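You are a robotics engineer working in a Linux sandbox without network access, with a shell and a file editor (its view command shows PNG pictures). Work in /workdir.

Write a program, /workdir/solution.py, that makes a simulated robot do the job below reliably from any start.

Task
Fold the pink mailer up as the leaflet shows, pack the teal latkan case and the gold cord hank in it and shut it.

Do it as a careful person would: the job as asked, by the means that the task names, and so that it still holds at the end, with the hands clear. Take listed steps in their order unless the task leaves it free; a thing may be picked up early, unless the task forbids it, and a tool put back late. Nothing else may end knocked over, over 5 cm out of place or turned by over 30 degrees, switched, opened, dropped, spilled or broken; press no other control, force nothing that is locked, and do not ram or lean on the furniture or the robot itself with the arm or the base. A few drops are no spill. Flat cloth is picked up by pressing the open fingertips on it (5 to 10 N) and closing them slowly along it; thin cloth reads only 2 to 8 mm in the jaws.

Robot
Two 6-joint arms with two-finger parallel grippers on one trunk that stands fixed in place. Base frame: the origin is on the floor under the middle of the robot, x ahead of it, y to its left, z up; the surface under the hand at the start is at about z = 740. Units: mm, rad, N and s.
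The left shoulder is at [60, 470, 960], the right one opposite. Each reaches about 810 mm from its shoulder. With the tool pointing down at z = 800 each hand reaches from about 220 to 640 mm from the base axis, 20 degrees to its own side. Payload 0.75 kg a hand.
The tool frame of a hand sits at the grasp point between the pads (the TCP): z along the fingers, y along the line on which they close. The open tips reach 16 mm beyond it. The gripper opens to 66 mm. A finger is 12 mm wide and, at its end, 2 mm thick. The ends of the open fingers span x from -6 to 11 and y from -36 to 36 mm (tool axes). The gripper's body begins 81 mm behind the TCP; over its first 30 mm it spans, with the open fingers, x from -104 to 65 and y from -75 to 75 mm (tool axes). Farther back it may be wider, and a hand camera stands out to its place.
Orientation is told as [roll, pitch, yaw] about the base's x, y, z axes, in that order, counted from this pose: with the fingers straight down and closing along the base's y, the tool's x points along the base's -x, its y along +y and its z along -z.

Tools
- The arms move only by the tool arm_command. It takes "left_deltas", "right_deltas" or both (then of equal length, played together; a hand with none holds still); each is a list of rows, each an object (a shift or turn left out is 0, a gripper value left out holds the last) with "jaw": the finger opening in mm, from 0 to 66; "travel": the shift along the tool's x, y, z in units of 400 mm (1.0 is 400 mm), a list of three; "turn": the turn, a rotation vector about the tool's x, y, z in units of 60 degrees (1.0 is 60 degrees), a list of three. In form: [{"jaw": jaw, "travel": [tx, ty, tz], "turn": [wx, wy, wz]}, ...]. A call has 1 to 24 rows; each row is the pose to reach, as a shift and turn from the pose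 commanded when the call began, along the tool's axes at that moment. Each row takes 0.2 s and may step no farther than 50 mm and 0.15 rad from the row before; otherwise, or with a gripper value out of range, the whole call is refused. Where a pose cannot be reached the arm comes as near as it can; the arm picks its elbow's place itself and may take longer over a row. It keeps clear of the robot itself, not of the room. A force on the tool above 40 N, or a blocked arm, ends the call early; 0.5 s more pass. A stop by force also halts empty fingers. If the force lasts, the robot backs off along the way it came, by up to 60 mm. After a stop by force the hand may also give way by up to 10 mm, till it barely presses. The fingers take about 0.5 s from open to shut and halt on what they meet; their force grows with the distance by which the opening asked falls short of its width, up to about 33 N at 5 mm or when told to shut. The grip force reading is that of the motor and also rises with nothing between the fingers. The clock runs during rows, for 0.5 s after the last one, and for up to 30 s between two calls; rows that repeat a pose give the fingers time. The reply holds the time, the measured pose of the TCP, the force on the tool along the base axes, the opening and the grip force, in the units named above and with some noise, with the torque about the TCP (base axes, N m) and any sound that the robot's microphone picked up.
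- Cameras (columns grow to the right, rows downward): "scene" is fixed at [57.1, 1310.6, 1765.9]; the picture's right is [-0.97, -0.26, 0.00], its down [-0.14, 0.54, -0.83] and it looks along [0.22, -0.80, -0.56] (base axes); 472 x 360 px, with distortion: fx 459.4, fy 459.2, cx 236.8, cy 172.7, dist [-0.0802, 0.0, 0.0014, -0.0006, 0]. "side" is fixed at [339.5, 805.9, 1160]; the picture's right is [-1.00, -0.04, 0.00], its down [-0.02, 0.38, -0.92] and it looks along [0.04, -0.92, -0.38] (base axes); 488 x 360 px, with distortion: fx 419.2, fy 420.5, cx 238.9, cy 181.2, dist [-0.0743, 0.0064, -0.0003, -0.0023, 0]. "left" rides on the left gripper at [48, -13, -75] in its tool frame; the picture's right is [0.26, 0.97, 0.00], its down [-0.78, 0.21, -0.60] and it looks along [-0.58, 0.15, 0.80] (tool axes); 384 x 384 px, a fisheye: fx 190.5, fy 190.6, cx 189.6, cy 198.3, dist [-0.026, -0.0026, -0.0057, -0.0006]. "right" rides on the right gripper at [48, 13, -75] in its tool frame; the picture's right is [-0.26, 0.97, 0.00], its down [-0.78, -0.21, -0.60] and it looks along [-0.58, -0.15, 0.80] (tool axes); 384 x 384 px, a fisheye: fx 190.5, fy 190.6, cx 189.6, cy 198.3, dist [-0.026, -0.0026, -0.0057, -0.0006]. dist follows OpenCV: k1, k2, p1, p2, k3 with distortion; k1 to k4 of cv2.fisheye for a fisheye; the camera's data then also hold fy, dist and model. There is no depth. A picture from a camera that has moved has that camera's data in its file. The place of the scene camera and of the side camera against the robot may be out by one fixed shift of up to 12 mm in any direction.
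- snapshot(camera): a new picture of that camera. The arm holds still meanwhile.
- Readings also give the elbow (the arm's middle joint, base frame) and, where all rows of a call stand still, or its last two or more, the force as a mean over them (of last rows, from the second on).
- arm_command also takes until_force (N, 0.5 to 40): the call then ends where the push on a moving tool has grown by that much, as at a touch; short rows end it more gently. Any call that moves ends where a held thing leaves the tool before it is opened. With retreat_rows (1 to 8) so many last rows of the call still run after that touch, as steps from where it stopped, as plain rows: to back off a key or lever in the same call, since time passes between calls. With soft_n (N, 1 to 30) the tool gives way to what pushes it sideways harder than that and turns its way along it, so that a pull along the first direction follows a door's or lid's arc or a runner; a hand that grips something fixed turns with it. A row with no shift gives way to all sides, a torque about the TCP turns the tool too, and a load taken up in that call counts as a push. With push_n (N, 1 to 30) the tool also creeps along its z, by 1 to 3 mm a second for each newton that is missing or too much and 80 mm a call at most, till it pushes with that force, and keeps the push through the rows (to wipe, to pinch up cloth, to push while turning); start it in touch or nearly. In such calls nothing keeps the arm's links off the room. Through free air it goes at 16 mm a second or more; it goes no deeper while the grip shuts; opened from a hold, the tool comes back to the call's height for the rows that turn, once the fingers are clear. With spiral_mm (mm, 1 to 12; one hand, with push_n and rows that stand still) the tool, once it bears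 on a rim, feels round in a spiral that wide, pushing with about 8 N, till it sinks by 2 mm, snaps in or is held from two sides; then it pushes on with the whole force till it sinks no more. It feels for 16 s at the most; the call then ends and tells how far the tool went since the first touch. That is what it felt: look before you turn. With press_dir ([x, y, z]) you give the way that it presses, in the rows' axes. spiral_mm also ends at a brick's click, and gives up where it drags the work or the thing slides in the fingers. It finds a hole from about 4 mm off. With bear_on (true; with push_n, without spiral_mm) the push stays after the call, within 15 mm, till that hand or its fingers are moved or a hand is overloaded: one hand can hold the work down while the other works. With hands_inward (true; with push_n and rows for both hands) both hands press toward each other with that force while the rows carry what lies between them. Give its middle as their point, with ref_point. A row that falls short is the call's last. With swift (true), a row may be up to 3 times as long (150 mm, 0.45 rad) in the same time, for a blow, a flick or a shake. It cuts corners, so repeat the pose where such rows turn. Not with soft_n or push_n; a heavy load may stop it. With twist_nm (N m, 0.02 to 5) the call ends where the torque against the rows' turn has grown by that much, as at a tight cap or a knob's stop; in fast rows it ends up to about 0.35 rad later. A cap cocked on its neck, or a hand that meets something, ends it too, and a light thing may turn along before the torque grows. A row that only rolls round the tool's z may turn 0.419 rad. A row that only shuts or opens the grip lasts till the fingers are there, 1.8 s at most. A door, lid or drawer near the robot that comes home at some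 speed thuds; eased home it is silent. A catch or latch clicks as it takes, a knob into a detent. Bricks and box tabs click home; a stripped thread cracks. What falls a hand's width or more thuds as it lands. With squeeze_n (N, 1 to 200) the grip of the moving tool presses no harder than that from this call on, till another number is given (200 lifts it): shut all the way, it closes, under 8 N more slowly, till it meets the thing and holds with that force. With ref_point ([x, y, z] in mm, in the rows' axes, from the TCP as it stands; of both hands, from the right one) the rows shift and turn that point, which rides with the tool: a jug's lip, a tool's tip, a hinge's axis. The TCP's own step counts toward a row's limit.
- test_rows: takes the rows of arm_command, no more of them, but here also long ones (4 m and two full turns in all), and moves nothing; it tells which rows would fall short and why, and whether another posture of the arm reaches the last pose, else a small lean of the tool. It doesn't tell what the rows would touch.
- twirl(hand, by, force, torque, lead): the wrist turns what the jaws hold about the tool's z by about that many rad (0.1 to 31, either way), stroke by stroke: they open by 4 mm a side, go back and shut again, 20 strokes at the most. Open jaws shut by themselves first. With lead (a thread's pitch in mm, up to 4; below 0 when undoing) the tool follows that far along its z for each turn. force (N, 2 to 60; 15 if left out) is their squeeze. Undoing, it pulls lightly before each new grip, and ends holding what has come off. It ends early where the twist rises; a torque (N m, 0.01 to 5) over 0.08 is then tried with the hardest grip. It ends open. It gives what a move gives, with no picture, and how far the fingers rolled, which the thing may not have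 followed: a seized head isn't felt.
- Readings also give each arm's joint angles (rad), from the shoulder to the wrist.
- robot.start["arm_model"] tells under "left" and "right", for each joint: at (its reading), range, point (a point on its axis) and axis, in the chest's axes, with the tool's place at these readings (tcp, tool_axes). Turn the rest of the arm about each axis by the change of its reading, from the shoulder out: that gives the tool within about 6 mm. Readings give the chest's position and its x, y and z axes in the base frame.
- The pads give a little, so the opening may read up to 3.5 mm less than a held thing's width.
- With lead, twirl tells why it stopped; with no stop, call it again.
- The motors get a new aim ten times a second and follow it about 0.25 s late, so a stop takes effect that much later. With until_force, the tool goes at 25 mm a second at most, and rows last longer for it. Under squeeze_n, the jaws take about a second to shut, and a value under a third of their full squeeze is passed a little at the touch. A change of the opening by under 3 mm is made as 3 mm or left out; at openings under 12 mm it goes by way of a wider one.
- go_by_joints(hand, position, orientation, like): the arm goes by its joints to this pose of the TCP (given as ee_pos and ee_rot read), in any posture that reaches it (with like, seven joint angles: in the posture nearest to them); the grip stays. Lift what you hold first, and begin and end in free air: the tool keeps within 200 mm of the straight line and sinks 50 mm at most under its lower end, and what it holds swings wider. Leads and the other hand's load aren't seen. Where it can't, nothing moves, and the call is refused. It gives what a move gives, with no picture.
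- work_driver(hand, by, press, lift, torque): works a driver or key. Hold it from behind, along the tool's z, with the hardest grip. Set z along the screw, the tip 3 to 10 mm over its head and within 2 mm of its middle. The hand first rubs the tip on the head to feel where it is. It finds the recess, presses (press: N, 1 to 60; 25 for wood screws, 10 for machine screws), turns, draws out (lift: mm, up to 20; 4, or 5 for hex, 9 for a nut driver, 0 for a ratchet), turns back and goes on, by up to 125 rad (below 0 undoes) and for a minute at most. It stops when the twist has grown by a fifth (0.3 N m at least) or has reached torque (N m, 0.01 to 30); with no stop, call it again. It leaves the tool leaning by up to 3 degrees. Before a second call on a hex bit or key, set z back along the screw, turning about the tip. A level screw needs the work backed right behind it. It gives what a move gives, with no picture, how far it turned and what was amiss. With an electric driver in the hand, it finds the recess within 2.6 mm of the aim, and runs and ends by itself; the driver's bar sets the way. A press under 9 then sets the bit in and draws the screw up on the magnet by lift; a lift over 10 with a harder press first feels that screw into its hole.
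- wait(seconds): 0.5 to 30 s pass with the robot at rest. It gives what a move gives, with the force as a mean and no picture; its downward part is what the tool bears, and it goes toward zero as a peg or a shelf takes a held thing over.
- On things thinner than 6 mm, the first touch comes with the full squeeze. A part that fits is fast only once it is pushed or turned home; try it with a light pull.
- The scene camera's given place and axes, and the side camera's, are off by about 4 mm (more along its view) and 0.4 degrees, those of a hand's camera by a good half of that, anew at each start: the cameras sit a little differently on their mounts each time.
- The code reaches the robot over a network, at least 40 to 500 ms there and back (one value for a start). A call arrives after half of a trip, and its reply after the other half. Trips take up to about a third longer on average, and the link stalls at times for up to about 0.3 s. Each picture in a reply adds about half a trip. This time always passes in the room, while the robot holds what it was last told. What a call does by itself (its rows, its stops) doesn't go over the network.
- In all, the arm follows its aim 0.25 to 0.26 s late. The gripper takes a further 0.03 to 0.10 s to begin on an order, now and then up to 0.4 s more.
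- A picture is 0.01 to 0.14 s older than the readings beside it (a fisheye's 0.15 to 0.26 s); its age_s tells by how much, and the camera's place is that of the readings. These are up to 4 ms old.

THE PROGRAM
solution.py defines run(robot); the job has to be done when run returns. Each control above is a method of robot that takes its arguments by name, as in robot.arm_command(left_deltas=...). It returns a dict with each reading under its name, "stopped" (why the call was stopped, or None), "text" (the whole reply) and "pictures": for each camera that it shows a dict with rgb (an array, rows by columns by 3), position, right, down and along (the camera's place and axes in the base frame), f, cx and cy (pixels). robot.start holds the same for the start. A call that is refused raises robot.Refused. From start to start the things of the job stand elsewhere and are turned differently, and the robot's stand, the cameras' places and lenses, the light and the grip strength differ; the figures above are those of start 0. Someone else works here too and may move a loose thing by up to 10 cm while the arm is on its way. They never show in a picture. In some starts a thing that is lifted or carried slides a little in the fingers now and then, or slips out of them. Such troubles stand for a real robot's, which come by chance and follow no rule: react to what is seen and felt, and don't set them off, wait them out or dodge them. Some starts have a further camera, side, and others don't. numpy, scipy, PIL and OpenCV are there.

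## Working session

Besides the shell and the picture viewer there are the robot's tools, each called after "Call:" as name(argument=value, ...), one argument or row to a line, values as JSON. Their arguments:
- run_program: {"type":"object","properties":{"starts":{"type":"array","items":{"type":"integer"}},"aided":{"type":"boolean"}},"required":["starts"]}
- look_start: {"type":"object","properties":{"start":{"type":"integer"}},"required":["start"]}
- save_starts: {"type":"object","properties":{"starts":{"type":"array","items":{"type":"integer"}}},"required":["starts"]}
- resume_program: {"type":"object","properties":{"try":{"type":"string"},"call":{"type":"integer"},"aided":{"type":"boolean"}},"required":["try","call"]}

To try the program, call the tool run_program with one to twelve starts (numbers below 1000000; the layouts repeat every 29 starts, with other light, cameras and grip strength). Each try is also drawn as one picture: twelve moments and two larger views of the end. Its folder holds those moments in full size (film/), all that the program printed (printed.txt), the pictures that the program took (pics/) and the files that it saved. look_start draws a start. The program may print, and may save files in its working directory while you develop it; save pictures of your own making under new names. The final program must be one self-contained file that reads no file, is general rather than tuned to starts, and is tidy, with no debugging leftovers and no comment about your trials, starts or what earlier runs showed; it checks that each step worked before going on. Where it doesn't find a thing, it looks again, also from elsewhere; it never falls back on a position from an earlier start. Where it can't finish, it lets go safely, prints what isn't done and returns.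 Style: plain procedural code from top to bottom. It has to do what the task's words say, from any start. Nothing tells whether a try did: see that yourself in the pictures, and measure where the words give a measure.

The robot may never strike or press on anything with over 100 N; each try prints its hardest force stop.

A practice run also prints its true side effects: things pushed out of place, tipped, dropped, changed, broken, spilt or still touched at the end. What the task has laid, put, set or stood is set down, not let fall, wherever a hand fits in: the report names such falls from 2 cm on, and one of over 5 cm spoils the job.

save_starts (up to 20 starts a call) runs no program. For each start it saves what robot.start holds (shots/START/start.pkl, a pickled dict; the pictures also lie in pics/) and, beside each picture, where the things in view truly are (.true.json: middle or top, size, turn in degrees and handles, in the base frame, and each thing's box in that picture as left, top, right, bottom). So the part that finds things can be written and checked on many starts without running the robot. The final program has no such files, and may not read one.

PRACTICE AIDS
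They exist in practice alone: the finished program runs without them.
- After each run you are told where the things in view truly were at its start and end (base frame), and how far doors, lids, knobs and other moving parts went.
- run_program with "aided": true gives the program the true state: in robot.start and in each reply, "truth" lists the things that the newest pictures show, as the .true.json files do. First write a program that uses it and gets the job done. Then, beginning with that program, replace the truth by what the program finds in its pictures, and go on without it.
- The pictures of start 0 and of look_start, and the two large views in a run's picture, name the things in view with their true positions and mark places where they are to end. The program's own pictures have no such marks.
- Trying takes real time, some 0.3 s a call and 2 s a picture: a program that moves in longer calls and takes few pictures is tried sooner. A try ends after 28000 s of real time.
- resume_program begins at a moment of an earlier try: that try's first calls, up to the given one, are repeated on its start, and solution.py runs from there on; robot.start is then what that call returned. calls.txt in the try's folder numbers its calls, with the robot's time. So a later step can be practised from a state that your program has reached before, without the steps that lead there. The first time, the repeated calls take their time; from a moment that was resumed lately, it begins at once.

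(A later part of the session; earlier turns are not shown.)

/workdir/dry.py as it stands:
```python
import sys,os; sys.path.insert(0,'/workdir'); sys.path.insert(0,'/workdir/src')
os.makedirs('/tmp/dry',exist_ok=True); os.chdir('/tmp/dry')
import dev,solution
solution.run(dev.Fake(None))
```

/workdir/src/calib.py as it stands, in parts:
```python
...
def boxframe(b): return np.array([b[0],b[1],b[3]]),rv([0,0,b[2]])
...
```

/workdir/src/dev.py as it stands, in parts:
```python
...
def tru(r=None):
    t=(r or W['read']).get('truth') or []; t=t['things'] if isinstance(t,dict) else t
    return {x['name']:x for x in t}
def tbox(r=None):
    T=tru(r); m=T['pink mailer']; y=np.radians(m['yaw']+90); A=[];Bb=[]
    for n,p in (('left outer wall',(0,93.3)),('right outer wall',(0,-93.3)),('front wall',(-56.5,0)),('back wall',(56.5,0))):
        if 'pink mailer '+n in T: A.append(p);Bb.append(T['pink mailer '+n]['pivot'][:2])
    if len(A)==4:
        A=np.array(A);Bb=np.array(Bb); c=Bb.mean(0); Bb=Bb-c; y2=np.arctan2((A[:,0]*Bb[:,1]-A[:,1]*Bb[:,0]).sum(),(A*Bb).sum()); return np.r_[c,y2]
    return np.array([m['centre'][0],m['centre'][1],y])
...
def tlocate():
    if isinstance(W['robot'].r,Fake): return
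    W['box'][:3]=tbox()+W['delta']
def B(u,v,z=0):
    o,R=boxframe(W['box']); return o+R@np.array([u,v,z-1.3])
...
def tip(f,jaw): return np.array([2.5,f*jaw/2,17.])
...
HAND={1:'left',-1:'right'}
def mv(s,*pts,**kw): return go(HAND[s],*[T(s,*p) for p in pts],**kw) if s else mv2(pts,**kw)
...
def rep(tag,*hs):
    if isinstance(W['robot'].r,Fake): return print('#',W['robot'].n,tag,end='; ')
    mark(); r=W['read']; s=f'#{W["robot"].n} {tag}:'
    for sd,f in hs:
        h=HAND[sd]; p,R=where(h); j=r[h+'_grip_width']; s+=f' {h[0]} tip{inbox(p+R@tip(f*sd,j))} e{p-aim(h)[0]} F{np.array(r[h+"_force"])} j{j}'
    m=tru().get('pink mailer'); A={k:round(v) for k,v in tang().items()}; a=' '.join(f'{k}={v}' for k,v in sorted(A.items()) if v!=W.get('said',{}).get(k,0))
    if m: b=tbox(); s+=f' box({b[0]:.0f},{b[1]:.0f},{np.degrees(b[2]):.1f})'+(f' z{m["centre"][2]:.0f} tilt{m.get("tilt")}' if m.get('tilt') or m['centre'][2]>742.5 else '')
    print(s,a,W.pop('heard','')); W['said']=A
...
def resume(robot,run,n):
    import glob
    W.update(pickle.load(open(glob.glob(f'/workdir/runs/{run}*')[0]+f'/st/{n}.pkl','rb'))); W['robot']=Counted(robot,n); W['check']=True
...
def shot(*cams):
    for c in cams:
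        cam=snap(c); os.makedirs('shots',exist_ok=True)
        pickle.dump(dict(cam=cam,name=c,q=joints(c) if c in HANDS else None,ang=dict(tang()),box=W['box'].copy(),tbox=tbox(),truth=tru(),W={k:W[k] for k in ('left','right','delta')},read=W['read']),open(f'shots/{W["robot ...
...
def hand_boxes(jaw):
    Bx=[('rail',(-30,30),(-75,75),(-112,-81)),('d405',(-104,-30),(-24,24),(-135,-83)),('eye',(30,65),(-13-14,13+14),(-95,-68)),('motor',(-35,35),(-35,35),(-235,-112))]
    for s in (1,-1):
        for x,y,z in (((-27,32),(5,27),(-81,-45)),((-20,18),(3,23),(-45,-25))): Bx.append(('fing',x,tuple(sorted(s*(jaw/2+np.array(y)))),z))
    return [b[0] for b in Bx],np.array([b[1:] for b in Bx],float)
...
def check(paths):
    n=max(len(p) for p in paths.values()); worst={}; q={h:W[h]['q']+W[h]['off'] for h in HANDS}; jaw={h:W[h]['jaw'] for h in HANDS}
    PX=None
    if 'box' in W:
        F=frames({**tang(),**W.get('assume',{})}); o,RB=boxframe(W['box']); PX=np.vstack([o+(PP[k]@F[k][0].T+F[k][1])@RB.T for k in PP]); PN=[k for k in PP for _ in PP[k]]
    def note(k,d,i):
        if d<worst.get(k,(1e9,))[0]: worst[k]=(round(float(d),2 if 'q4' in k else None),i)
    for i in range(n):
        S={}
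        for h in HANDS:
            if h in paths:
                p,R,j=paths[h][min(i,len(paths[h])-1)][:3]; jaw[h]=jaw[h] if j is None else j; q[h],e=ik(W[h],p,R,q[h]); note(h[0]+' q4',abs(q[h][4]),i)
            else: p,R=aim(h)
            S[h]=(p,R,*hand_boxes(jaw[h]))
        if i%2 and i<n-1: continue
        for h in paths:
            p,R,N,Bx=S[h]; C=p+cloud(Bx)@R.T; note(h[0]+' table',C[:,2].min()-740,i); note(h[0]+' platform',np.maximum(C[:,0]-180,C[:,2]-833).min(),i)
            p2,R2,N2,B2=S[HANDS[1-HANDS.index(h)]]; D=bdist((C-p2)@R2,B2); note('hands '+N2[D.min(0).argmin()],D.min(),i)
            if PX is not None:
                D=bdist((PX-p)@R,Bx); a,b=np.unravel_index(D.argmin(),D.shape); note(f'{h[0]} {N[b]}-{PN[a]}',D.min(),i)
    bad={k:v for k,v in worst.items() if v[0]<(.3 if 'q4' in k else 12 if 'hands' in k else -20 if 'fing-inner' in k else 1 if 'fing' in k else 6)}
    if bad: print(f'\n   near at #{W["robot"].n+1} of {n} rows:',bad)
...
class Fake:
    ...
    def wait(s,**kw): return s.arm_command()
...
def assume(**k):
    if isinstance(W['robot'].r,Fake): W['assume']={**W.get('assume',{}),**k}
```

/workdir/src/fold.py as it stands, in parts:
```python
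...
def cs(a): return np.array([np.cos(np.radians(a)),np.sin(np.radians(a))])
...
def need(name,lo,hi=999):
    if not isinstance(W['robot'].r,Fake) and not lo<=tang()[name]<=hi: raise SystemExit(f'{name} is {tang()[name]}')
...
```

```bash
cd /workdir && cat >> src/fold.py <<'E'
def titem(name):
    t=tru()[name]; b=tbox(); uv=(rv([0,0,-b[2]])@np.r_[np.array(t['centre'][:2])-b[:2],0])[:2]; return uv[0],uv[1],t['yaw']-np.degrees(b[2])
def pack(s,item,height,below,lean=20,at=21):
    u,v,yaw=item; v*=s; spin=(s*(yaw-90))%180-180; z=height-10
    mv(s,(-30,200,130,0,5,0,66),(-30,230,130,0,0,spin,66),(u,v,90,0,0,spin,66),(u,v,z+15,0,0,spin,66),(u,v,z,0,0,spin,66,0,5))
    mv(s,*[(u,v,z,0,0,spin,0)]*6,squeeze_n=12); rep('gripped',(s,0)); print(W['read'][HAND[s]+'_finger_force'])
    low=below+z+13; A=lambda d,j=0,st=15:(at-d*cs(lean)[1],0,low+d*cs(lean)[0],-lean,0,-90,j,0,st)
    mv(s,(u,v,40,0,0,spin,0,0,10),(u,v,120,0,0,spin,0),(-30,220,130,-lean/2,0,-90,0),A(115,0,25)); rep('above',(s,0))
    mv(s,A(15),A(0,0,5),A(0)); rep('down',(s,0)); print([tru().get(n) for n in ('teal latkan case','gold cord hank')])
    mv(s,*[A(0,52)]*3,squeeze_n=200); mv(s,A(15,52,5),A(115,52),(-30,170,140,-10,5,-45,52),(-30,170,140,0,10,0,52)); rep('packed'); print([tru().get(n) for n in ('teal latkan case','gold cord hank')]); tlocate()
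E
python3 - <<'E'
s=open('/workdir/src/dev.py').read()
s=s.replace("""    Bx=[('rail',(-30,30),(-75,75),(-112,-81)),('d405',(-104,-30),(-24,24),(-135,-83)),""","""    w=max(jaw/2+42,56); Bx=[('rail',(-30,30),(-w,w),(-112,-81)),('d405',(-104,-30),(-24,24),(-135,-83)),""")
s=s.replace("""for x,y,z in (((-27,32),(5,27),(-81,-45)),((-20,18),(3,23),(-45,-25))):""","""for x,y,z in (((-27,32),(7,38),(-81,-63)),((-27,32),(6,31),(-63,-45)),((-20,18),(4,23),(-45,-25))):""")
s=s.replace("else -20 if 'fing-inner' in k else 1 if 'fing' in k else 6)","else -20 if any('fing-'+w in k for w in ('inner','outer','top')) else 0 if 'fing' in k else 3)")
open('/workdir/src/dev.py','w').write(s)
E
cat > solution.py <<'E'
import sys; sys.path.insert(0,'/workdir/src')
from fold import *
def run(robot):
    resume(robot,'080',156); tlocate(); case,hank=titem('teal latkan case'),titem('gold cord hank')
    mv(0,(-30,190,140,0,10,0,52))
    pack(1,case,18,2.8); pack(-1,hank,15,20.8); shot('scene')
E
python3 dry.py 2>&1 | grep -E "near|Error"
```

```text
(no output)
```

Call:
resume_program(
  try="080_start18",
  call=156,
  aided=true,
)

```text
start 18: the program ran to its end; ended at 595 s after 17 calls; force stops 0; side effects: none; picture: runs/081_start18/film.png
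truly, at the start (base frame, mm): pink mailer middle [314.0, 49.0, 741.0], turned -91.0 degrees; teal latkan case middle [396.0, 345.0, 749.0], turned 25.0 degrees; pink mailer inside top [318.0, 49.0, 743.0], turned -91.0 degrees; gold cord hank middle [410.0, -287.0, 748.0], turned -156.0 degrees; pink mailer left back ear middle [404.0, 162.0, 741.0], turned to 0.0 degrees (shut 90.0, open 0.0); pink mailer left outer wall middle [317.0, 174.0, 741.0], turned to -0.0 degrees (shut 90.0, open 0.0); pink mailer left wall top middle [318.0, 209.0, 741.0], turned to 0.0 degrees (shut 90.0, open 0.0); pink mailer left inner wall middle [319.0, 243.0, 741.0], turned to 0.0 degrees (shut 90.0, open 0.0); pink mailer left lid wing middle [492.0, 150.0, 741.0], turned to 0.0 degrees (shut 90.0, open 0.0); pink mailer back wall middle [402.0, 47.0, 741.0], turned to -0.0 degrees (shut 90.0, open 0.0); pink mailer left front ear middle [231.0, 166.0, 741.0], turned to -0.0 degrees (shut 90.0, open 0.0); pink mailer lid middle [489.0, 45.0, 741.0], turned to -0.0 degrees (shut 90.0, open 0.0); pink mailer right outer wall middle [311.0, -76.0, 741.0], turned to -0.0 degrees (shut 90.0, open 0.0); pink mailer right wall top middle [310.0, -111.0, 741.0], turned to 0.0 degrees (shut 90.0, open 0.0); pink mailer right front ear middle [225.0, -64.0, 741.0], turned to -0.0 degrees (shut 90.0, open 0.0); pink mailer right inner wall middle [309.0, -145.0, 741.0], turned to 0.0 degrees (shut 90.0, open 0.0)
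truly, at the end (base frame, mm): pink mailer middle [366.0, 6.0, 741.0], turned -94.0 degrees; teal latkan case middle [388.0, 0.0, 752.0], turned -3.0 degrees; pink mailer inside top [370.0, 5.0, 743.0], turned -94.0 degrees; gold cord hank middle [389.0, 7.0, 769.0], turned 178.0 degrees; pink mailer left lid wing middle [431.0, 107.0, 860.0], turned to -0.9 degrees (shut 90.0, open 0.0); pink mailer right lid wing middle [417.0, -103.0, 860.0], turned to 0.1 degrees (shut 90.0, open 0.0); pink mailer left wall top middle [372.0, 96.0, 804.0], turned to 91.1 degrees (shut 90.0, open 0.0); pink mailer right wall top middle [360.0, -84.0, 805.0], turned to 87.4 degrees (shut 90.0, open 0.0); pink mailer right front ear middle [328.0, -82.0, 772.0], turned to 89.5 degrees (shut 90.0, open 0.0); pink mailer right outer wall middle [360.0, -88.0, 773.0], turned to 89.6 degrees (shut 90.0, open 0.0); pink mailer left outer wall middle [372.0, 99.0, 773.0], turned to 89.6 degrees (shut 90.0, open 0.0); pink mailer left front ear middle [340.0, 98.0, 772.0], turned to 89.5 degrees (shut 90.0, open 0.0); pink mailer left inner wall middle [371.0, 92.0, 773.0], turned to 89.3 degrees (shut 90.0, open 0.0); pink mailer right inner wall middle [360.0, -81.0, 774.0], turned to 91.9 degrees (shut 90.0, open 0.0); pink mailer left back ear middle [403.0, 93.0, 772.0], turned to 89.9 degrees (shut 90.0, open 0.0); pink mailer right back ear middle [391.0, -86.0, 772.0], turned to 89.5 degrees (shut 90.0, open 0.0)
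truly, parts that move: pink mailer left back ear turns from 90 (shut) to 0 (open) degrees: 0 at the start, 0 to 89.9 on the way, 89.9 at the end; pink mailer left outer wall turns from 90 (shut) to 0 (open) degrees: -0 at the start, -0 to 90.4 on the way, 89.6 at the end; pink mailer left wall top turns from 90 (shut) to 0 (open) degrees: 0 at the start, 0 to 91.1 on the way, 91.1 at the end; pink mailer left inner wall turns from 90 (shut) to 0 (open) degrees: 0 at the start, 0 to 103.2 on the way, 89.3 at the end; pink mailer left lid wing turns from 90 (shut) to 0 (open) degrees: 0 at the start, -1 to 0 on the way, -0.9 at the end; pink mailer back wall turns from 90 (shut) to 0 (open) degrees: -0 at the start, -0 to 91 on the way, 89.8 at the end; pink mailer left front ear turns from 90 (shut) to 0 (open) degrees: -0 at the start, -0 to 90 on the way, 89.5 at the end; pink mailer lid turns from 90 (shut) to 0 (open) degrees: -0 at the start, -1.2 to -0 on the way, -1.2 at the end
#159 gripped: l tip[  8.  344.    5.9] e[-0.1  3.5 -2.1] F[-0.5  0.1  2.9] j44.7 box(364,6,-3.7)  
11.0
#160 above: l tip[-17.9   2.1 130.8] e[ 0.6  2.  -1. ] F[-3.3  5.6 -1.9] j44.7 box(364,6,-4.0)  
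#161 down: l tip[21.9 -0.4 22.1] e[ 0.9 -0.4 -1.7] F[-3.3  4.6  1.8] j44.7 box(364,6,-3.9) z744 tilt3  
[{'name': 'teal latkan case', 'centre': [385.0, 0.0, 765.0], 'size': [46.0, 125.0, 18.0], 'yaw': -4.0, 'tilt': 20, 'foot_top_z': [748.0, 782.0]}, {'name': 'gold cord hank', 'centre': [410.0, -287.0, 748.0], 'size': [46.0, 100.0, 15.0], 'yaw': -156.0, 'tilt': 0, 'foot_top_z': [740.0, 755.0]}]
#164 packed: box(366,6,-4.0)  
[{'name': 'teal latkan case', 'centre': [388.0, 0.0, 752.0], 'size': [46.0, 125.0, 18.0], 'yaw': -3.0, 'tilt': 0, 'foot_top_z': [743.0, 761.0]}, {'name': 'gold cord hank', 'centre': [410.0, -287.0, 748.0], 'size': [46.0, 100.0, 15.0], 'yaw': -156.0, 'tilt': 0, 'foot_top_z': [740.0, 755.0]}]
#167 gripped: r tip[  66.1 -293.3    1.9] e[-0.5 -4.1 -3.1] F[ 0.5 -0.1  6.2] j45.3 box(366,6,-4.0)  
10.2
#168 above: r tip[-21.2  -3.5 144.2] e[-2.9 -3.2 -2.7] F[-3.5 -5.1 -1.2] j45.3 box(366,6,-4.0)  
#169 down: r tip[21.7 -1.2 36. ] e[ 0.6 -1.2 -2.8] F[-4.6 -5.3  0.8] j45.3 box(366,6,-3.7) z743 tilt2  
[{'name': 'teal latkan case', 'centre': [388.0, 0.0, 753.0], 'size': [46.0, 125.0, 18.0], 'yaw': -3.0, 'tilt': 2, 'foot_top_z': [743.0, 763.0]}, {'name': 'gold cord hank', 'centre': [385.0, 6.0, 782.0], 'size': [46.0, 100.0, 15.0], 'yaw': 175.0, 'tilt': 20, 'foot_top_z': [766.0, 797.0]}]
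#172 packed: box(366,6,-4.0)  
[{'name': 'teal latkan case', 'centre': [388.0, 0.0, 752.0], 'size': [46.0, 125.0, 18.0], 'yaw': -3.0, 'tilt': 0, 'foot_top_z': [743.0, 761.0]}, {'name': 'gold cord hank', 'centre': [389.0, 7.0, 769.0], 'size': [46.0, 100.0, 15.0], 'yaw': 178.0, 'tilt': 0, 'foot_top_z': [761.0, 776.0]}]
```

```bash
cd /workdir
cat >> src/fold.py <<'E'
def hold_front(s):
    P=lambda z,j,F=0,st=25:(-56.5,55+.36*(z-42),z,0,20,90,j,0,st,(0,0,-F))
    mv(s,(-56,150,130,0,10,0,40),(-56,110,125,0,15,90,40),P(100,40),P(42,40,0,12)); mv(s,*[P(42,0)]*4,P(42,0,8)); rep('front held',(s,0))
def free_front(s):
    P=lambda z,st:(-56.5,55+.36*(z-42),z,0,20,90,30,0,st)
    mv(s,*[P(43,5)]*3,P(100,15),(-56,150,130,0,10,90,40),(-56,170,140,0,10,0,40))
def wing(s,last=156,dwell=15,w=38):
    def G(a,j,z=137,st=8,f=0,lu=0,spin=None,off=0):
        uv=np.array([56.5,82])+w*cs(a+90)+off*cs(a); return (*uv,z,lu,0,a-90 if spin is None else spin,j,f,st)
    mv(s,(-20,190,190,0,5,0,40),(56.5,190,185,0,0,-90,40),G(0,40,175,15),G(0,40)); mv(s,*[G(0,0)]*4); rep('gripped',(s,0))
    mv(s,*[G(a,0,spin=a-90+min(a,10)) for a in range(5,46,5)]); rep('twist',(s,0),(-s,0))
    mv(s,*[G(a,0,spin=a-80) for a in range(50,86,5)]); rep('twist',(s,0),(-s,0))
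    Q=lambda a,j=40:G(a,j,135,8,1,np.interp(a,[85,140],[0,-22]),np.interp(a,[85,140],[5,-15]),np.interp(a,[85,150],[1.4,6]))
    mv(s,*[Q(85,j) for j in (10,20,30,40)],*[Q(a) for a in np.linspace(90,last,10)]); rep('over',(s,1),(-s,0)); W['robot'].wait(seconds=dwell); rep('dwell')
    mv(s,*[Q(a) for a in np.linspace(last,85,6)],G(85,40,135,8,1,0,5,12),G(85,40,185,15,1,0,5,12),(-30,170,190,0,10,0,40)); assume(**{'wing'+'RL'[s>0]:90}); rep('wing')
E
cat > solution.py <<'E'
import sys; sys.path.insert(0,'/workdir/src')
from fold import *
def run(robot):
    resume(robot,'081',172); tlocate()
    for s in (1,-1):
        hold_front(-s); tlocate(); wing(s); free_front(-s); need('wing'+'RL'[s>0],70); tlocate()
    shot('scene')
E
python3 dry.py 2>&1 | grep -E "near|Error"
```

```text
   near at #186 of 27 rows: {'l rail-wingL': (0, 26)}
```

```bash
cd /workdir && python3 - <<'E'
s=open('/workdir/src/fold.py').read()
s=s.replace("P=lambda z,j,F=0,st=25:(-56.5,55+.36*(z-42),z,0,20,90,j,0,st,(0,0,-F))","P=lambda z,j,F=0,st=25:(-56.5-.1*(z-42),55+.36*(z-42),z,-5,20,90,j,0,st,(0,0,-F))")
s=s.replace("mv(s,(-56,150,130,0,10,0,40),(-56,110,125,0,15,90,40),P(100,40),P(42,40,0,12))","mv(s,(-66,180,130,0,10,0,32),(-66,180,130,-5,15,90,32),P(100,32),P(42,32,0,12))")
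s=s.replace("P=lambda z,st:(-56.5,55+.36*(z-42),z,0,20,90,30,0,st)","P=lambda z,st:(-56.5-.1*(z-42),55+.36*(z-42),z,-5,20,90,26,0,st)").replace("(-56,150,130,0,10,90,40),(-56,170,140,0,10,0,40))","(-66,180,130,-5,10,90,32),(-56,190,140,0,10,0,40))")
open('/workdir/src/fold.py','w').write(s)
E
python3 dry.py 2>&1 | grep -E "near|Error"
```

```text
(no output)
```

Call:
resume_program(
  try="081_start18",
  call=172,
  aided=true,
)

```text
start 18: the program ran to its end; ended at 714 s after 27 calls; force stops 0; side effects: none; picture: runs/082_start18/film.png
truly, at the start (base frame, mm): pink mailer middle [314.0, 49.0, 741.0], turned -91.0 degrees; teal latkan case middle [396.0, 345.0, 749.0], turned 25.0 degrees; pink mailer inside top [318.0, 49.0, 743.0], turned -91.0 degrees; gold cord hank middle [410.0, -287.0, 748.0], turned -156.0 degrees; pink mailer left back ear middle [404.0, 162.0, 741.0], turned to 0.0 degrees (shut 90.0, open 0.0); pink mailer left outer wall middle [317.0, 174.0, 741.0], turned to -0.0 degrees (shut 90.0, open 0.0); pink mailer left wall top middle [318.0, 209.0, 741.0], turned to 0.0 degrees (shut 90.0, open 0.0); pink mailer left inner wall middle [319.0, 243.0, 741.0], turned to 0.0 degrees (shut 90.0, open 0.0); pink mailer left lid wing middle [492.0, 150.0, 741.0], turned to 0.0 degrees (shut 90.0, open 0.0); pink mailer back wall middle [402.0, 47.0, 741.0], turned to -0.0 degrees (shut 90.0, open 0.0); pink mailer left front ear middle [231.0, 166.0, 741.0], turned to -0.0 degrees (shut 90.0, open 0.0); pink mailer lid middle [489.0, 45.0, 741.0], turned to -0.0 degrees (shut 90.0, open 0.0); pink mailer right outer wall middle [311.0, -76.0, 741.0], turned to -0.0 degrees (shut 90.0, open 0.0); pink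 mailer right wall top middle [310.0, -111.0, 741.0], turned to 0.0 degrees (shut 90.0, open 0.0); pink mailer right front ear middle [225.0, -64.0, 741.0], turned to -0.0 degrees (shut 90.0, open 0.0); pink mailer right inner wall middle [309.0, -145.0, 741.0], turned to 0.0 degrees (shut 90.0, open 0.0)
truly, at the end (base frame, mm): pink mailer middle [369.0, 7.0, 741.0], turned -105.0 degrees; teal latkan case middle [391.0, -3.0, 752.0], turned -14.0 degrees; pink mailer inside top [372.0, 6.0, 743.0], turned -105.0 degrees; gold cord hank middle [394.0, 4.0, 769.0], turned 167.0 degrees; pink mailer right lid wing middle [374.0, -80.0, 857.0], turned to 89.2 degrees (shut 90.0, open 0.0); pink mailer left lid wing middle [418.0, 80.0, 857.0], turned to 84.2 degrees (shut 90.0, open 0.0); pink mailer left wall top middle [393.0, 94.0, 805.0], turned to 90.2 degrees (shut 90.0, open 0.0); pink mailer left front ear middle [362.0, 102.0, 772.0], turned to 89.5 degrees (shut 90.0, open 0.0); pink mailer left outer wall middle [393.0, 97.0, 773.0], turned to 89.6 degrees (shut 90.0, open 0.0); pink mailer right wall top middle [345.0, -80.0, 805.0], turned to 87.7 degrees (shut 90.0, open 0.0); pink mailer left inner wall middle [391.0, 90.0, 774.0], turned to 89.2 degrees (shut 90.0, open 0.0); pink mailer tuck flap middle [410.0, -5.0, 941.0], turned to -1.4 degrees (shut 90.0, open 0.0); pink mailer right outer wall middle [344.0, -84.0, 773.0], turned to 89.6 degrees (shut 90.0, open 0.0); pink mailer right inner wall middle [346.0, -77.0, 774.0], turned to 91.7 degrees (shut 90.0, open 0.0); pink mailer lid middle [418.0, -7.0, 859.0], turned to 6.8 degrees (shut 90.0, open 0.0); pink mailer front wall middle [314.0, 22.0, 773.0], turned to 89.1 degrees (shut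 90.0, open 0.0)
truly, parts that move: pink mailer left back ear turns from 90 (shut) to 0 (open) degrees: 0 at the start, 0 to 0 on the way, 0 at the end; pink mailer left outer wall turns from 90 (shut) to 0 (open) degrees: -0 at the start, -0 to 89.6 on the way, 89.6 at the end; pink mailer left wall top turns from 90 (shut) to 0 (open) degrees: 0 at the start, 0 to 91.1 on the way, 90.2 at the end; pink mailer left inner wall turns from 90 (shut) to 0 (open) degrees: 0 at the start, 0 to 89.3 on the way, 89.2 at the end; pink mailer left lid wing turns from 90 (shut) to 0 (open) degrees: 0 at the start, -0.9 to 141.2 on the way, 84.2 at the end; pink mailer back wall turns from 90 (shut) to 0 (open) degrees: -0 at the start, -0 to 90 on the way, 89.3 at the end; pink mailer left front ear turns from 90 (shut) to 0 (open) degrees: -0 at the start, -0 to 89.5 on the way, 89.5 at the end; pink mailer lid turns from 90 (shut) to 0 (open) degrees: -0 at the start, -4 to 18 on the way, 6.8 at the end
#175 front held: r tip[-58.4 -53.6  41.9] e[-1.8  1.5 -0.1] F[ 2.7  1.9 16.1] j2.1 box(365,6,-4.8) z745 tilt3  
#178 gripped: l tip[ 54.9 120.5 133.2] e[-1.6  0.5 -3.8] F[ 1.1 -1.7  2.5] j1.8 box(365,5,-5.0) z744 tilt3 back=89 front=88 lid=-3 wingL=0 
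#179 twist: l tip[ 25.  105.  129.9] e[-4.8 -3.6 -7.1] F[ 3.9 -8.8 -0.2] j2.1 r tip[-58.  -55.   41.8] e[-3.2  0.7 -0.2] F[ 3.1  5.3 15.8] j2.1 box(365,4,-5.1) z743 tilt1 front=87 lid=-1 wingL=52 
#180 twist: l tip[ 13.7  79.8 134.9] e[-5.1 -5.3 -2.1] F[-5.1  2.7 -1.7] j2.1 r tip[-58.9 -54.6  41.8] e[-4.   1.1 -0.2] F[ 2.5  4.3 15.7] j2.1 box(364,5,-4.7) z745 tilt4 back=88 front=89 lid=-3 topR=88 wingL=91 
#181 over: l tip[ 34.1  53.7 132.1] e[-0.9  3.8 -2.9] F[-3.8  7.4 -0.9] j40.2 r tip[-57.3 -55.8  41.6] e[-2.6 -0.1 -0.5] F[ 1.8  1.8 15.6] j2.1 box(366,2,-6.3) z744 tilt2 back=89 front=88 lid=-4 wingL=141 
#182 dwell: box(366,1,-6.8) z744 tilt2  
#183 wing: box(366,1,-6.8) z744 tilt3 lid=-1 wingL=84 
#188 front held: l tip[-56.2  52.   45.3] e[-0.  -2.9  3.2] F[-0.2 -1.2 14.2] j2.4 box(364,1,-10.2) z746 tilt4 back=85 front=84 lid=17 wingL=90 
#191 gripped: r tip[  55.1 -121.7  132.6] e[-1.7 -1.3 -4.4] F[0.4 0.3 6. ] j3.3 box(363,2,-10.6) z745 tilt4 back=84 lid=18 topL=90 wingR=1 

   near at #192 of 11 rows: {'r fing-tuck': (-6, 10)}
#192 twist: r tip[  22.9 -105.2  132.3] e[-6.   4.8 -4.7] F[-5.7  1.  -8.2] j2.7 l tip[-58.2  48.9  44. ] e[ 0.5 -1.7  2. ] F[ 0.  -2.2 15.1] j2.4 box(364,0,-10.8) z746 tilt3 back=85 lid=16 wingR=51 

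   near at #193 of 8 rows: {'r fing-tuck': (-9, 2)}
#193 twist: r tip[  9.8 -81.4 131.5] e[-7.8  5.4 -5.5] F[-3.2  1.9 -6. ] j2.4 l tip[-58.9  48.3  44. ] e[-0.3 -2.2  2. ] F[ 0.2 -2.9 14.5] j2.4 box(362,-0,-12.0) z746 tilt3 lid=15 wingL=89 wingR=88 

   near at #194 of 14 rows: {'r fing-tuck': (-7, 0)}
#194 over: r tip[ 34.6 -53.2 130.9] e[-1.1 -3.2 -4.2] F[-4.7 -6.  -0.7] j39.9 l tip[-58.3  49.4  43. ] e[ 0.5 -1.2  0.9] F[ 0.1  0.7 14.5] j2.4 box(363,0,-11.2) z747 tilt3 back=84 lid=16 tuck=-1 wingL=90 wingR=149 
#195 dwell: box(364,1,-11.1) z747 tilt3  

   near at #196 of 22 rows: {'r fing-tuck': (-6, 10)}
#196 wing: box(364,2,-11.5) z746 tilt3 wingL=89 wingR=89
```

```bash
cd /workdir
python3 - <<'E'
s=open('/workdir/src/fold.py').read()
a=s.index('def hold_front'); b=s.index('def wing')
s=s[:a]+'''def front_pose(z,j,F=0,st=25,back=0): return (-57-back,24+.18*(z-42),z,-1,10,90,j,0,st,(0,0,-F))
def hold_front(s):
    P=front_pose
    mv(s,(-75,190,130,0,10,0,30),(-75,190,130,0,10,90,30),P(100,30,back=20),P(80,30),P(42,30,0,12)); mv(s,*[P(42,0)]*4,P(42,0,8)); rep('front held',(s,0))
def free_front(s):
    P=front_pose
    mv(s,*[P(43,26)]*3,P(80,26,0,15),P(100,26,back=20),(-75,190,130,0,10,90,30),(-75,190,140,0,10,0,40))
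def lid_pose(s,uz,lean,jaw,f=0,F=0,st=8,v=35,lv=14,ask=None):
    RB=boxframe(W['box'])[1]; R=RB@rv([0,-np.radians(lean),0])@rv([-s*np.radians(lv),0,0])@rv([0,0,-s*np.pi/2])@R0
    return (B(uz[0],s*v,uz[1])-R@tip(f*s,jaw),R,jaw if ask is None else ask,st,np.array([0,0,-F]))
HINGE=np.array([56.5,64.3]); RIDGE=HINGE+[0,109.6]
def break_tuck(s,last=80):
    h=HAND[s]; P=lambda f,j,d=4,F=0,st=8:lid_pose(s,RIDGE+d*cs(90+f),f,j,0,F,st,35+.25*d)
    mv(s,(-40,190,200,0,10,-90,40),(20,110,250,0,14,-90,40)); go(h,P(0,40,72,0,20),P(0,40)); go(h,*[P(0,0)]*4,P(0,0,4,10)); rep('gripped',(s,0))
    go(h,*[P(f,0,4,10) for f in range(10,last+1,10)]); rep('bent',(s,0)); W['robot'].wait(seconds=5)
    go(h,P(60,0,4,6),P(42,0),*[P(42,30)]*3,P(42,30,66,0,15)); assume(tuck=42); tlocate(); rep('free')
def fold_tuck(s,dwell=20):
    h=HAND[s]; P=lambda f,d=44,st=8:lid_pose(s,RIDGE+d*cs(90+f)+2*cs(f),0,np.interp(f,[100,120,140,160],[66,50,36,20]),-1,0,st)
    go(h,lid_pose(s,(24,245),0,66,-1,0,15),*[P(f) for f in range(30,91,10)]); rep('swept',(s,-s)); assume(tuck=150)
    go(h,*[P(f) for f in range(100,161,10)]); rep('swept',(s,-s))
    go(h,*[lid_pose(s,RIDGE-(2.5,40),0,7,ask=0)]*4); rep('pinched',(s,0)); W['robot'].wait(seconds=dwell); rep('dwell')
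def shut_lid(s,d=27):
    h=HAND[s]; r=109.6-d
    def V(lam,f,F=0,ask=None,lean=None,jaw=None):
        half=(180-f)/2
        return lid_pose(s,HINGE+r*cs(90+lam)+1.4*cs(lam),lam-half if lean is None else lean,jaw or 2*d*cs(half)[1]+2.8*cs(half)[0],1,F,6,ask=ask)
    go(h,*[lid_pose(s,RIDGE-(5,40),0,16)]*3,V(0,150,lean=0,jaw=14)); go(h,*[V(0,172,0,0)]*4,V(0,172,10,0)); rep('regripped',(s,0))
    for A in ((5,10,15,20),(25,30,35),(40,45,50)): go(h,*[V(a,172,10,0) for a in A]); rep('lid',(s,0))
    go(h,V(50,172,2,0),V(51,150),V(52,135),V(54,122)); rep('opened',(s,s))
    go(h,V(60,120),V(67,118)); rep('entered',(s,s))
    go(h,V(72,0,2,lean=25,jaw=42),V(78,0,3,lean=12,jaw=54),V(84,0,4,lean=5,jaw=58),V(90,0,6,lean=5,jaw=58)); rep('down',(s,s))
    for F in (12,20): go(h,*[V(90,0,F,lean=5,jaw=58)]*3); rep('press',(s,s))
    mv(s,(-60,50,120,0,14,-90,58)); rep('off')
'''+s[b:]
s=s.replace('last=156','last=166')
open('/workdir/src/fold.py','w').write(s)
E
cat > solution.py <<'E'
import sys; sys.path.insert(0,'/workdir/src')
from fold import *
def run(robot):
    resume(robot,'081',172); tlocate()
    for s in (1,-1):
        hold_front(-s); tlocate(); wing(s); free_front(-s); need('wing'+'RL'[s>0],70); tlocate()
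    break_tuck(1); need('tuck',25); fold_tuck(1); shut_lid(1)
    shot('scene','side')
E
python3 dry.py 2>&1 | grep -E "near|Error"
```

```text
   near at #181 of 14 rows: {'hands motor': (-6, 12)}
   near at #183 of 22 rows: {'hands motor': (-6, 0)}
   near at #194 of 14 rows: {'hands motor': (-6, 12)}
   near at #196 of 22 rows: {'hands motor': (-6, 0)}
   near at #202 of 16 rows: {'l fing-tuck': (-5, 0)}
   near at #207 of 4 rows: {'l fing-tuck': (-1, 3)}
```

```bash
cd /workdir && python3 - <<'E'
s=open('/workdir/src/fold.py').read()
s=s.replace("return (*uv,z,lu,0,a-90 if spin is None else spin,j,f,st)","return (*uv,z,lu,-.45*lu,a-90 if spin is None else spin,j,f,st)")
s=s.replace("24+.18*(z-42),z,-1,10,90","22+.23*(z-42),z,-1,13,90").replace("P(42,30,66,0,15))","P(42,30,80,0,15),P(30,30,90,0,15))").replace("lid_pose(s,(24,245),0,66,-1,0,15)","lid_pose(s,(14,245),0,66,-1,0,15)")
open('/workdir/src/fold.py','w').write(s)
E
python3 dry.py 2>&1 | grep -E "near|Error"
```

```text
   near at #202 of 16 rows: {'l fing-tuck': (-5, 0)}
   near at #207 of 4 rows: {'l fing-tuck': (-1, 3)}
```

Call:
resume_program(
  try="081_start18",
  call=172,
  aided=true,
)

```text
start 18: the program ran to its end; ended at 798 s after 49 calls; force stops 0; side effects: none; picture: runs/083_start18/film.png
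truly, at the start (base frame, mm): pink mailer middle [314.0, 49.0, 741.0], turned -91.0 degrees; teal latkan case middle [396.0, 345.0, 749.0], turned 25.0 degrees; pink mailer inside top [318.0, 49.0, 743.0], turned -91.0 degrees; gold cord hank middle [410.0, -287.0, 748.0], turned -156.0 degrees; pink mailer left back ear middle [404.0, 162.0, 741.0], turned to 0.0 degrees (shut 90.0, open 0.0); pink mailer left outer wall middle [317.0, 174.0, 741.0], turned to -0.0 degrees (shut 90.0, open 0.0); pink mailer left wall top middle [318.0, 209.0, 741.0], turned to 0.0 degrees (shut 90.0, open 0.0); pink mailer left inner wall middle [319.0, 243.0, 741.0], turned to 0.0 degrees (shut 90.0, open 0.0); pink mailer left lid wing middle [492.0, 150.0, 741.0], turned to 0.0 degrees (shut 90.0, open 0.0); pink mailer back wall middle [402.0, 47.0, 741.0], turned to -0.0 degrees (shut 90.0, open 0.0); pink mailer left front ear middle [231.0, 166.0, 741.0], turned to -0.0 degrees (shut 90.0, open 0.0); pink mailer lid middle [489.0, 45.0, 741.0], turned to -0.0 degrees (shut 90.0, open 0.0); pink mailer right outer wall middle [311.0, -76.0, 741.0], turned to -0.0 degrees (shut 90.0, open 0.0); pink mailer right wall top middle [310.0, -111.0, 741.0], turned to 0.0 degrees (shut 90.0, open 0.0); pink mailer right front ear middle [225.0, -64.0, 741.0], turned to -0.0 degrees (shut 90.0, open 0.0); pink mailer right inner wall middle [309.0, -145.0, 741.0], turned to 0.0 degrees (shut 90.0, open 0.0)
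truly, at the end (base frame, mm): pink mailer middle [326.0, 22.0, 741.0], turned -97.0 degrees; teal latkan case middle [349.0, 16.0, 752.0], turned -6.0 degrees; pink mailer inside top [330.0, 22.0, 743.0], turned -97.0 degrees; gold cord hank middle [351.0, 23.0, 769.0], turned 175.0 degrees; pink mailer tuck flap middle [283.0, 28.0, 846.0], turned to 104.0 degrees (shut 90.0, open 0.0); pink mailer lid middle [337.0, 21.0, 838.0], turned to 51.3 degrees (shut 90.0, open 0.0); pink mailer left lid wing middle [333.0, 103.0, 820.0], turned to 92.1 degrees (shut 90.0, open 0.0); pink mailer left wall top middle [337.0, 112.0, 804.0], turned to 91.0 degrees (shut 90.0, open 0.0); pink mailer front wall middle [269.0, 29.0, 773.0], turned to 89.4 degrees (shut 90.0, open 0.0); pink mailer left outer wall middle [337.0, 115.0, 773.0], turned to 89.6 degrees (shut 90.0, open 0.0); pink mailer right lid wing middle [313.0, -58.0, 820.0], turned to 91.0 degrees (shut 90.0, open 0.0); pink mailer back wall middle [381.0, 16.0, 773.0], turned to 91.2 degrees (shut 90.0, open 0.0); pink mailer right wall top middle [315.0, -67.0, 805.0], turned to 87.5 degrees (shut 90.0, open 0.0); pink mailer right inner wall middle [315.0, -63.0, 774.0], turned to 91.8 degrees (shut 90.0, open 0.0); pink mailer right front ear middle [283.0, -63.0, 772.0], turned to 89.5 degrees (shut 90.0, open 0.0); pink mailer right outer wall middle [314.0, -70.0, 773.0], turned to 89.6 degrees (shut 90.0, open 0.0)
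truly, parts that move: pink mailer left back ear turns from 90 (shut) to 0 (open) degrees: 0 at the start, 0 to 0 on the way, 0 at the end; pink mailer left outer wall turns from 90 (shut) to 0 (open) degrees: -0 at the start, -0 to 89.6 on the way, 89.6 at the end; pink mailer left wall top turns from 90 (shut) to 0 (open) degrees: 0 at the start, 0 to 91.1 on the way, 91 at the end; pink mailer left inner wall turns from 90 (shut) to 0 (open) degrees: 0 at the start, 0 to 89.3 on the way, 89.1 at the end; pink mailer left lid wing turns from 90 (shut) to 0 (open) degrees: 0 at the start, -0.9 to 154.1 on the way, 92.1 at the end; pink mailer back wall turns from 90 (shut) to 0 (open) degrees: -0 at the start, -0 to 91.2 on the way, 91.2 at the end; pink mailer left front ear turns from 90 (shut) to 0 (open) degrees: -0 at the start, -0 to -0 on the way, -0 at the end; pink mailer lid turns from 90 (shut) to 0 (open) degrees: -0 at the start, -5.1 to 85.2 on the way, 51.3 at the end
6 -2.9] j2.1 l tip[-60.2  21.3  41.2] e[-1.8 -0.8 -0.8] F[ 2.3 -4.3 15.9] j1.8 box(362,5,-4.6) back=89 front=88 wingR=51 
#193 twist: r tip[ 11.7 -80.2 134.5] e[-6.5  5.5 -2.5] F[-5.2 -0.3 -2.6] j2.1 l tip[-60.   21.   42.2] e[-1.6 -1.   0.1] F[ 2.3 -4.1 13.7] j1.8 box(361,4,-5.2) z744 tilt3 back=88 front=90 lid=-2 wingR=90 
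#194 over: r tip[ 38.9 -48.4 131.7] e[-2.4 -1.6 -3.2] F[-5.6 -6.3 -0.6] j39.9 l tip[-59.2  21.6  42.2] e[-0.7 -0.6  0.1] F[ 1.9 -4.  14.2] j1.8 box(361,5,-5.0) back=89 front=88 lid=-5 wingR=150 
#195 dwell: box(361,5,-5.0) back=88 wingR=152 
#196 wing: box(361,5,-4.8) back=89 lid=-1 wingR=91 

   near at #201 of 6 rows: {'l fing-tuck': (-3, 5)}
#201 gripped: l tip[ 56.1  35.2 173.2] e[-0.4 -0.8 -4.7] F[ 4.2 -5.4 17.5] j2.1 box(361,5,-5.0) back=90 front=89 lid=0 

   near at #202 of 16 rows: {'l fing-tuck': (-8, 2)}
#202 bent: l tip[ 50.1  36.3 171.3] e[-2.4  0.4 -3.1] F[-0.1 -1.  11.2] j2.1 box(361,6,-5.0) z748 tilt6 lid=12 tuck=75 

   near at #204 of 20 rows: {'l fing-tuck': (-9, 0)}
#204 free: box(361,6,-6.0) lid=0 tuck=43 
#205 swept: l tip[ 11.9  34.3 176.1] e[-0.5 -0.7  0. ] F[ 4.4 -2.6  6.3] j66.0 box(360,6,-5.8) lid=6 tuck=82 
#206 swept: l tip[ 40.4  32.5 137.7] e[ 0.3 -2.3  4.5] F[-3.7  3.1  4.2] j19.5 box(367,4,-6.5) back=91 lid=2 tuck=156 
#207 pinched: l tip[ 52.9  32.  136.8] e[-1.4 -2.6  2.9] F[-5.4  4.   3.1] j6.9 box(364,5,-6.5) tuck=172 
#208 dwell: box(364,5,-6.4) back=90 
#210 regripped: l tip[ 53.   41.9 129.7] e[ -0.6   6.4 -17.4] F[-0.3 -1.2  8.4] j8.1 box(361,14,-7.5) lid=-1 
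#211 lid: l tip[ 24.4  40.6 125.8] e[ -1.1   5.3 -15.5] F[ 4.8 -4.7  3.4] j8.1 box(354,11,-7.1) back=91 lid=16 
#212 lid: l tip[  4.5  40.2 117.9] e[ -2.2   5.  -13. ] F[ 2.9 -4.9  2.4] j8.1 box(350,10,-6.7) lid=31 
#213 lid: l tip[-10.4  40.6 104.4] e[ -1.4   5.4 -11.4] F[0.2 0.4 6.1] j8.1 box(350,11,-7.0) lid=47 
#214 opened: l tip[ -6.2  35.1 117. ] e[ 3.1 -0.2  2.9] F[-2.2  3.9  3.1] j29.1 box(339,7,-7.3) lid=36 tuck=147 
#215 entered: l tip[-18.4  34.2 100.7] e[ 1.  -0.8  3.1] F[ 0.9 -0.4  4.7] j29.1 box(339,7,-7.0) front=90 lid=53 tuck=148 

   near at #216 of 9 rows: {'l fing-lid': (-5, 8)}
#216 down: l tip[-24.6  36.1  70.1] e[1.5 1.3 4.3] F[-0.5  4.8 21.2] j58.2 box(335,9,-7.0) lid=85 tuck=103 
#217 press: l tip[-24.4  36.8  69.6] e[1.8 1.8 3.9] F[ 0.9  2.9 26. ] j58.2 box(335,9,-7.0)  
#218 press: l tip[-24.7  37.4  69.4] e[1.7 2.2 3.8] F[ 0.8  0.8 34.1] j57.9 box(335,9,-7.0)  
#219 off: box(326,22,-7.0) front=89 lid=51 tuck=104
```

```bash
cd /workdir
cat > solution.py <<'E'
import sys; sys.path.insert(0,'/workdir/src')
from fold import *
def run(robot):
    resume(robot,'083',219); tlocate(); s=1; h='left'; W['check']=False
    P=lambda lam,F=0,r=98:lid_pose(s,HINGE+r*cs(90+lam)+1.4*cs(lam),0,0,0,F,6,20,10)
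    go(h,lid_pose(s,(-30,170),0,0,0,0,20,20,10),P(40),P(55),P(58)); rep('lid',(s,0))
    for a in (61,64,70,80,86,88,90): go(h,P(a),P(a)); rep('lid',(s,0))
    for F in (4,8,14,20): go(h,*[P(90,F)]*3); rep('press',(s,0))
    go(h,P(88),P(70),P(40)); rep('off')
E
```

```text
(no output)
```

Call:
resume_program(
  try="083_start18",
  call=219,
  aided=true,
)

```text
start 18: the program crashed; ended at 813 s after 9 calls; force stops 1, the hardest at 40 N; side effects: order box lid is still touched; order box flap is still touched; picture: runs/084_start18/film.png
truly, at the start (base frame, mm): pink mailer middle [314.0, 49.0, 741.0], turned -91.0 degrees; teal latkan case middle [396.0, 345.0, 749.0], turned 25.0 degrees; pink mailer inside top [318.0, 49.0, 743.0], turned -91.0 degrees; gold cord hank middle [410.0, -287.0, 748.0], turned -156.0 degrees; pink mailer left back ear middle [404.0, 162.0, 741.0], turned to 0.0 degrees (shut 90.0, open 0.0); pink mailer left outer wall middle [317.0, 174.0, 741.0], turned to -0.0 degrees (shut 90.0, open 0.0); pink mailer left wall top middle [318.0, 209.0, 741.0], turned to 0.0 degrees (shut 90.0, open 0.0); pink mailer left inner wall middle [319.0, 243.0, 741.0], turned to 0.0 degrees (shut 90.0, open 0.0); pink mailer left lid wing middle [492.0, 150.0, 741.0], turned to 0.0 degrees (shut 90.0, open 0.0); pink mailer back wall middle [402.0, 47.0, 741.0], turned to -0.0 degrees (shut 90.0, open 0.0); pink mailer left front ear middle [231.0, 166.0, 741.0], turned to -0.0 degrees (shut 90.0, open 0.0); pink mailer lid middle [489.0, 45.0, 741.0], turned to -0.0 degrees (shut 90.0, open 0.0); pink mailer right outer wall middle [311.0, -76.0, 741.0], turned to -0.0 degrees (shut 90.0, open 0.0); pink mailer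 right wall top middle [310.0, -111.0, 741.0], turned to 0.0 degrees (shut 90.0, open 0.0); pink mailer right front ear middle [225.0, -64.0, 741.0], turned to -0.0 degrees (shut 90.0, open 0.0); pink mailer right inner wall middle [309.0, -145.0, 741.0], turned to 0.0 degrees (shut 90.0, open 0.0)
truly, at the end (base frame, mm): pink mailer middle [223.0, 14.0, 798.0], turned -98.0 degrees; teal latkan case middle [233.0, 10.0, 766.0], turned -15.0 degrees; pink mailer inside top [225.0, 13.0, 794.0], turned -98.0 degrees; gold cord hank middle [251.0, 15.0, 766.0], turned 165.0 degrees; pink mailer tuck flap middle [295.0, 4.0, 823.0], turned to 172.0 degrees (shut 90.0, open 0.0); pink mailer front wall middle [254.0, 9.0, 854.0], turned to 90.9 degrees (shut 90.0, open 0.0); pink mailer lid middle [295.0, 4.0, 796.0], turned to 80.4 degrees (shut 90.0, open 0.0); pink mailer left lid wing middle [283.0, 87.0, 800.0], turned to 92.0 degrees (shut 90.0, open 0.0); pink mailer left wall top middle [298.0, 94.0, 798.0], turned to 91.0 degrees (shut 90.0, open 0.0); pink mailer left outer wall middle [267.0, 102.0, 798.0], turned to 89.6 degrees (shut 90.0, open 0.0); pink mailer back wall middle [255.0, 9.0, 741.0], turned to 89.9 degrees (shut 90.0, open 0.0); pink mailer right lid wing middle [261.0, -74.0, 800.0], turned to 91.0 degrees (shut 90.0, open 0.0); pink mailer right front ear middle [240.0, -80.0, 829.0], turned to 89.5 degrees (shut 90.0, open 0.0); pink mailer right wall top middle [273.0, -84.0, 798.0], turned to 87.6 degrees (shut 90.0, open 0.0); pink mailer right inner wall middle [243.0, -76.0, 798.0], turned to 91.8 degrees (shut 90.0, open 0.0); pink mailer right outer wall middle [242.0, -83.0, 798.0], turned to 89.6 degrees (shut 90.0, open 0.0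)
truly, parts that move: pink mailer left back ear turns from 90 (shut) to 0 (open) degrees: 0 at the start, 0 to 0 on the way, 0 at the end; pink mailer left outer wall turns from 90 (shut) to 0 (open) degrees: -0 at the start, -0 to 89.6 on the way, 89.6 at the end; pink mailer left wall top turns from 90 (shut) to 0 (open) degrees: 0 at the start, 0 to 91.1 on the way, 91 at the end; pink mailer left inner wall turns from 90 (shut) to 0 (open) degrees: 0 at the start, 0 to 89.3 on the way, 89 at the end; pink mailer left lid wing turns from 90 (shut) to 0 (open) degrees: 0 at the start, -0.9 to 154.1 on the way, 92 at the end; pink mailer back wall turns from 90 (shut) to 0 (open) degrees: -0 at the start, -0 to 91.2 on the way, 89.9 at the end; pink mailer left front ear turns from 90 (shut) to 0 (open) degrees: -0 at the start, -0 to -0 on the way, -0 at the end; pink mailer lid turns from 90 (shut) to 0 (open) degrees: -0 at the start, -5.1 to 86.2 on the way, 80.4 at the end
#220 lid: l tip[-25.1  21.2 114.9] e[ 1.   1.2 -2.5] F[ 3.9 -5.   2. ] j2.7 box(235,16,-7.0) z797 tilt79 back=90 lid=82 tuck=172 
#221 lid: l tip[-28.7  20.9 111.2] e[ 0.   1.  -1.8] F[ 2.3 -2.6  1.6] j2.7 box(234,16,-7.0) z797 tilt82 lid=85 
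#222 lid: l tip[-29.1  20.  109.5] e[ 1.9 -0.   1. ] F[ 3.8 -1.6  7.2] j2.7 box(233,16,-7.0) z797 tilt83 lid=86 
#223 lid: l tip[-27.5  18.8 106.6] e[ 7.3 -1.7  7.4] F[ 7.5 -2.1 13.5] j2.7 box(231,15,-7.0) z798 tilt85 back=89 front=91 
#224 lid: l tip[-28.8  16.  102.4] e[10.1 -4.5 19.7] F[ 5.3  4.3 28.9] j3.6 box(224,14,-8.0) z798 tilt90 back=90 lid=85 
#225 lid: l tip[-24.2  15.5 101.7] e[15.7 -5.5 29.1] F[ 7.4  8.4 35.9] j4.2 box(224,14,-8.0) z798 tilt90 lid=82 
#226 lid: l tip[-22.6  16.1 100.8] e[17.5 -5.  31.6] F[ 6.3  8.  35. ] j4.2 box(224,14,-8.0) z798 tilt90 lid=81 
#227 lid: l tip[-21.   14.9 101. ] e[19.  -6.3 35.2] F[ 8.   9.2 37.4] j4.5 box(223,14,-8.0) z798 tilt90 lid=80 
STOPPED stopped in row 1 (left hand): the force on the tool passed its limit a
Traceback (most recent call last):
  File "solution.py", line 8, in run
    for F in (4,8,14,20): go(h,*[P(90,F)]*3); rep('press',(s,0))
                          ~~^^^^^^^^^^^^^^^^
  File "/workdir/src/motion.py", line 69, in go
    def go(h,*pts,step=25,**kw): return play({h:route(h,pts,step)},**kw)
                                        ~~~~^^^^^^^^^^^^^^^^^^^^^^^^^^^^
  File "/workdir/src/motion.py", line 57, in play
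    raise Stopped(r['stopped'])
motion.Stopped: stopped in row 1 (left hand): the force on the tool passed its limit at 40 N (the readings are from after the stop); the commanded pose is now the measured one
```

```bash
cd /workdir
python3 - <<'E'
s=open('/workdir/src/fold.py').read()
s=s.replace("def shut_lid(s,d=27):","def shut_lid(s,d=37):")
a=s.index("    go(h,*[lid_pose(s,RIDGE-(5,40),0,16)]*3"); b=s.index("def wing")
s=s[:a]+'''    go(h,V(0,172,10,0)); rep('pressed',(s,0))
    for A in (range(5,31,5),range(35,63,5)): go(h,*[V(a,172,10,0) for a in A]); rep('lid',(s,0))
    go(h,V(62,172,3,0),V(62,160,3),V(63,147,3),V(64,135,3),V(66,122,3)); rep('opened',(s,s))
    go(h,V(70,115,3)); rep('entered',(s,s))
    go(h,V(74,0,3,lean=28,jaw=54),V(78,0,3,lean=15,jaw=64),V(84,0,4,lean=6,jaw=66),V(90,0,6,lean=6,jaw=66)); rep('down',(s,s))
    for F in (10,15,21): go(h,*[V(90,0,F,lean=6,jaw=66)]*3); rep('press',(s,s))
    go(h,V(90,0,0,lean=6,jaw=66),V(84,0,0,lean=6,jaw=66)); rep('off',(s,s))
'''+s[b:]
open('/workdir/src/fold.py','w').write(s)
E
cat > solution.py <<'E'
import sys; sys.path.insert(0,'/workdir/src')
from fold import *
def run(robot):
    resume(robot,'083',208); W['check']=False; tlocate(); shut_lid(1)
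    shot('scene','side')
E
python3 dry.py 2>&1 | grep -E "near|Error"
```

```text
(no output)
```

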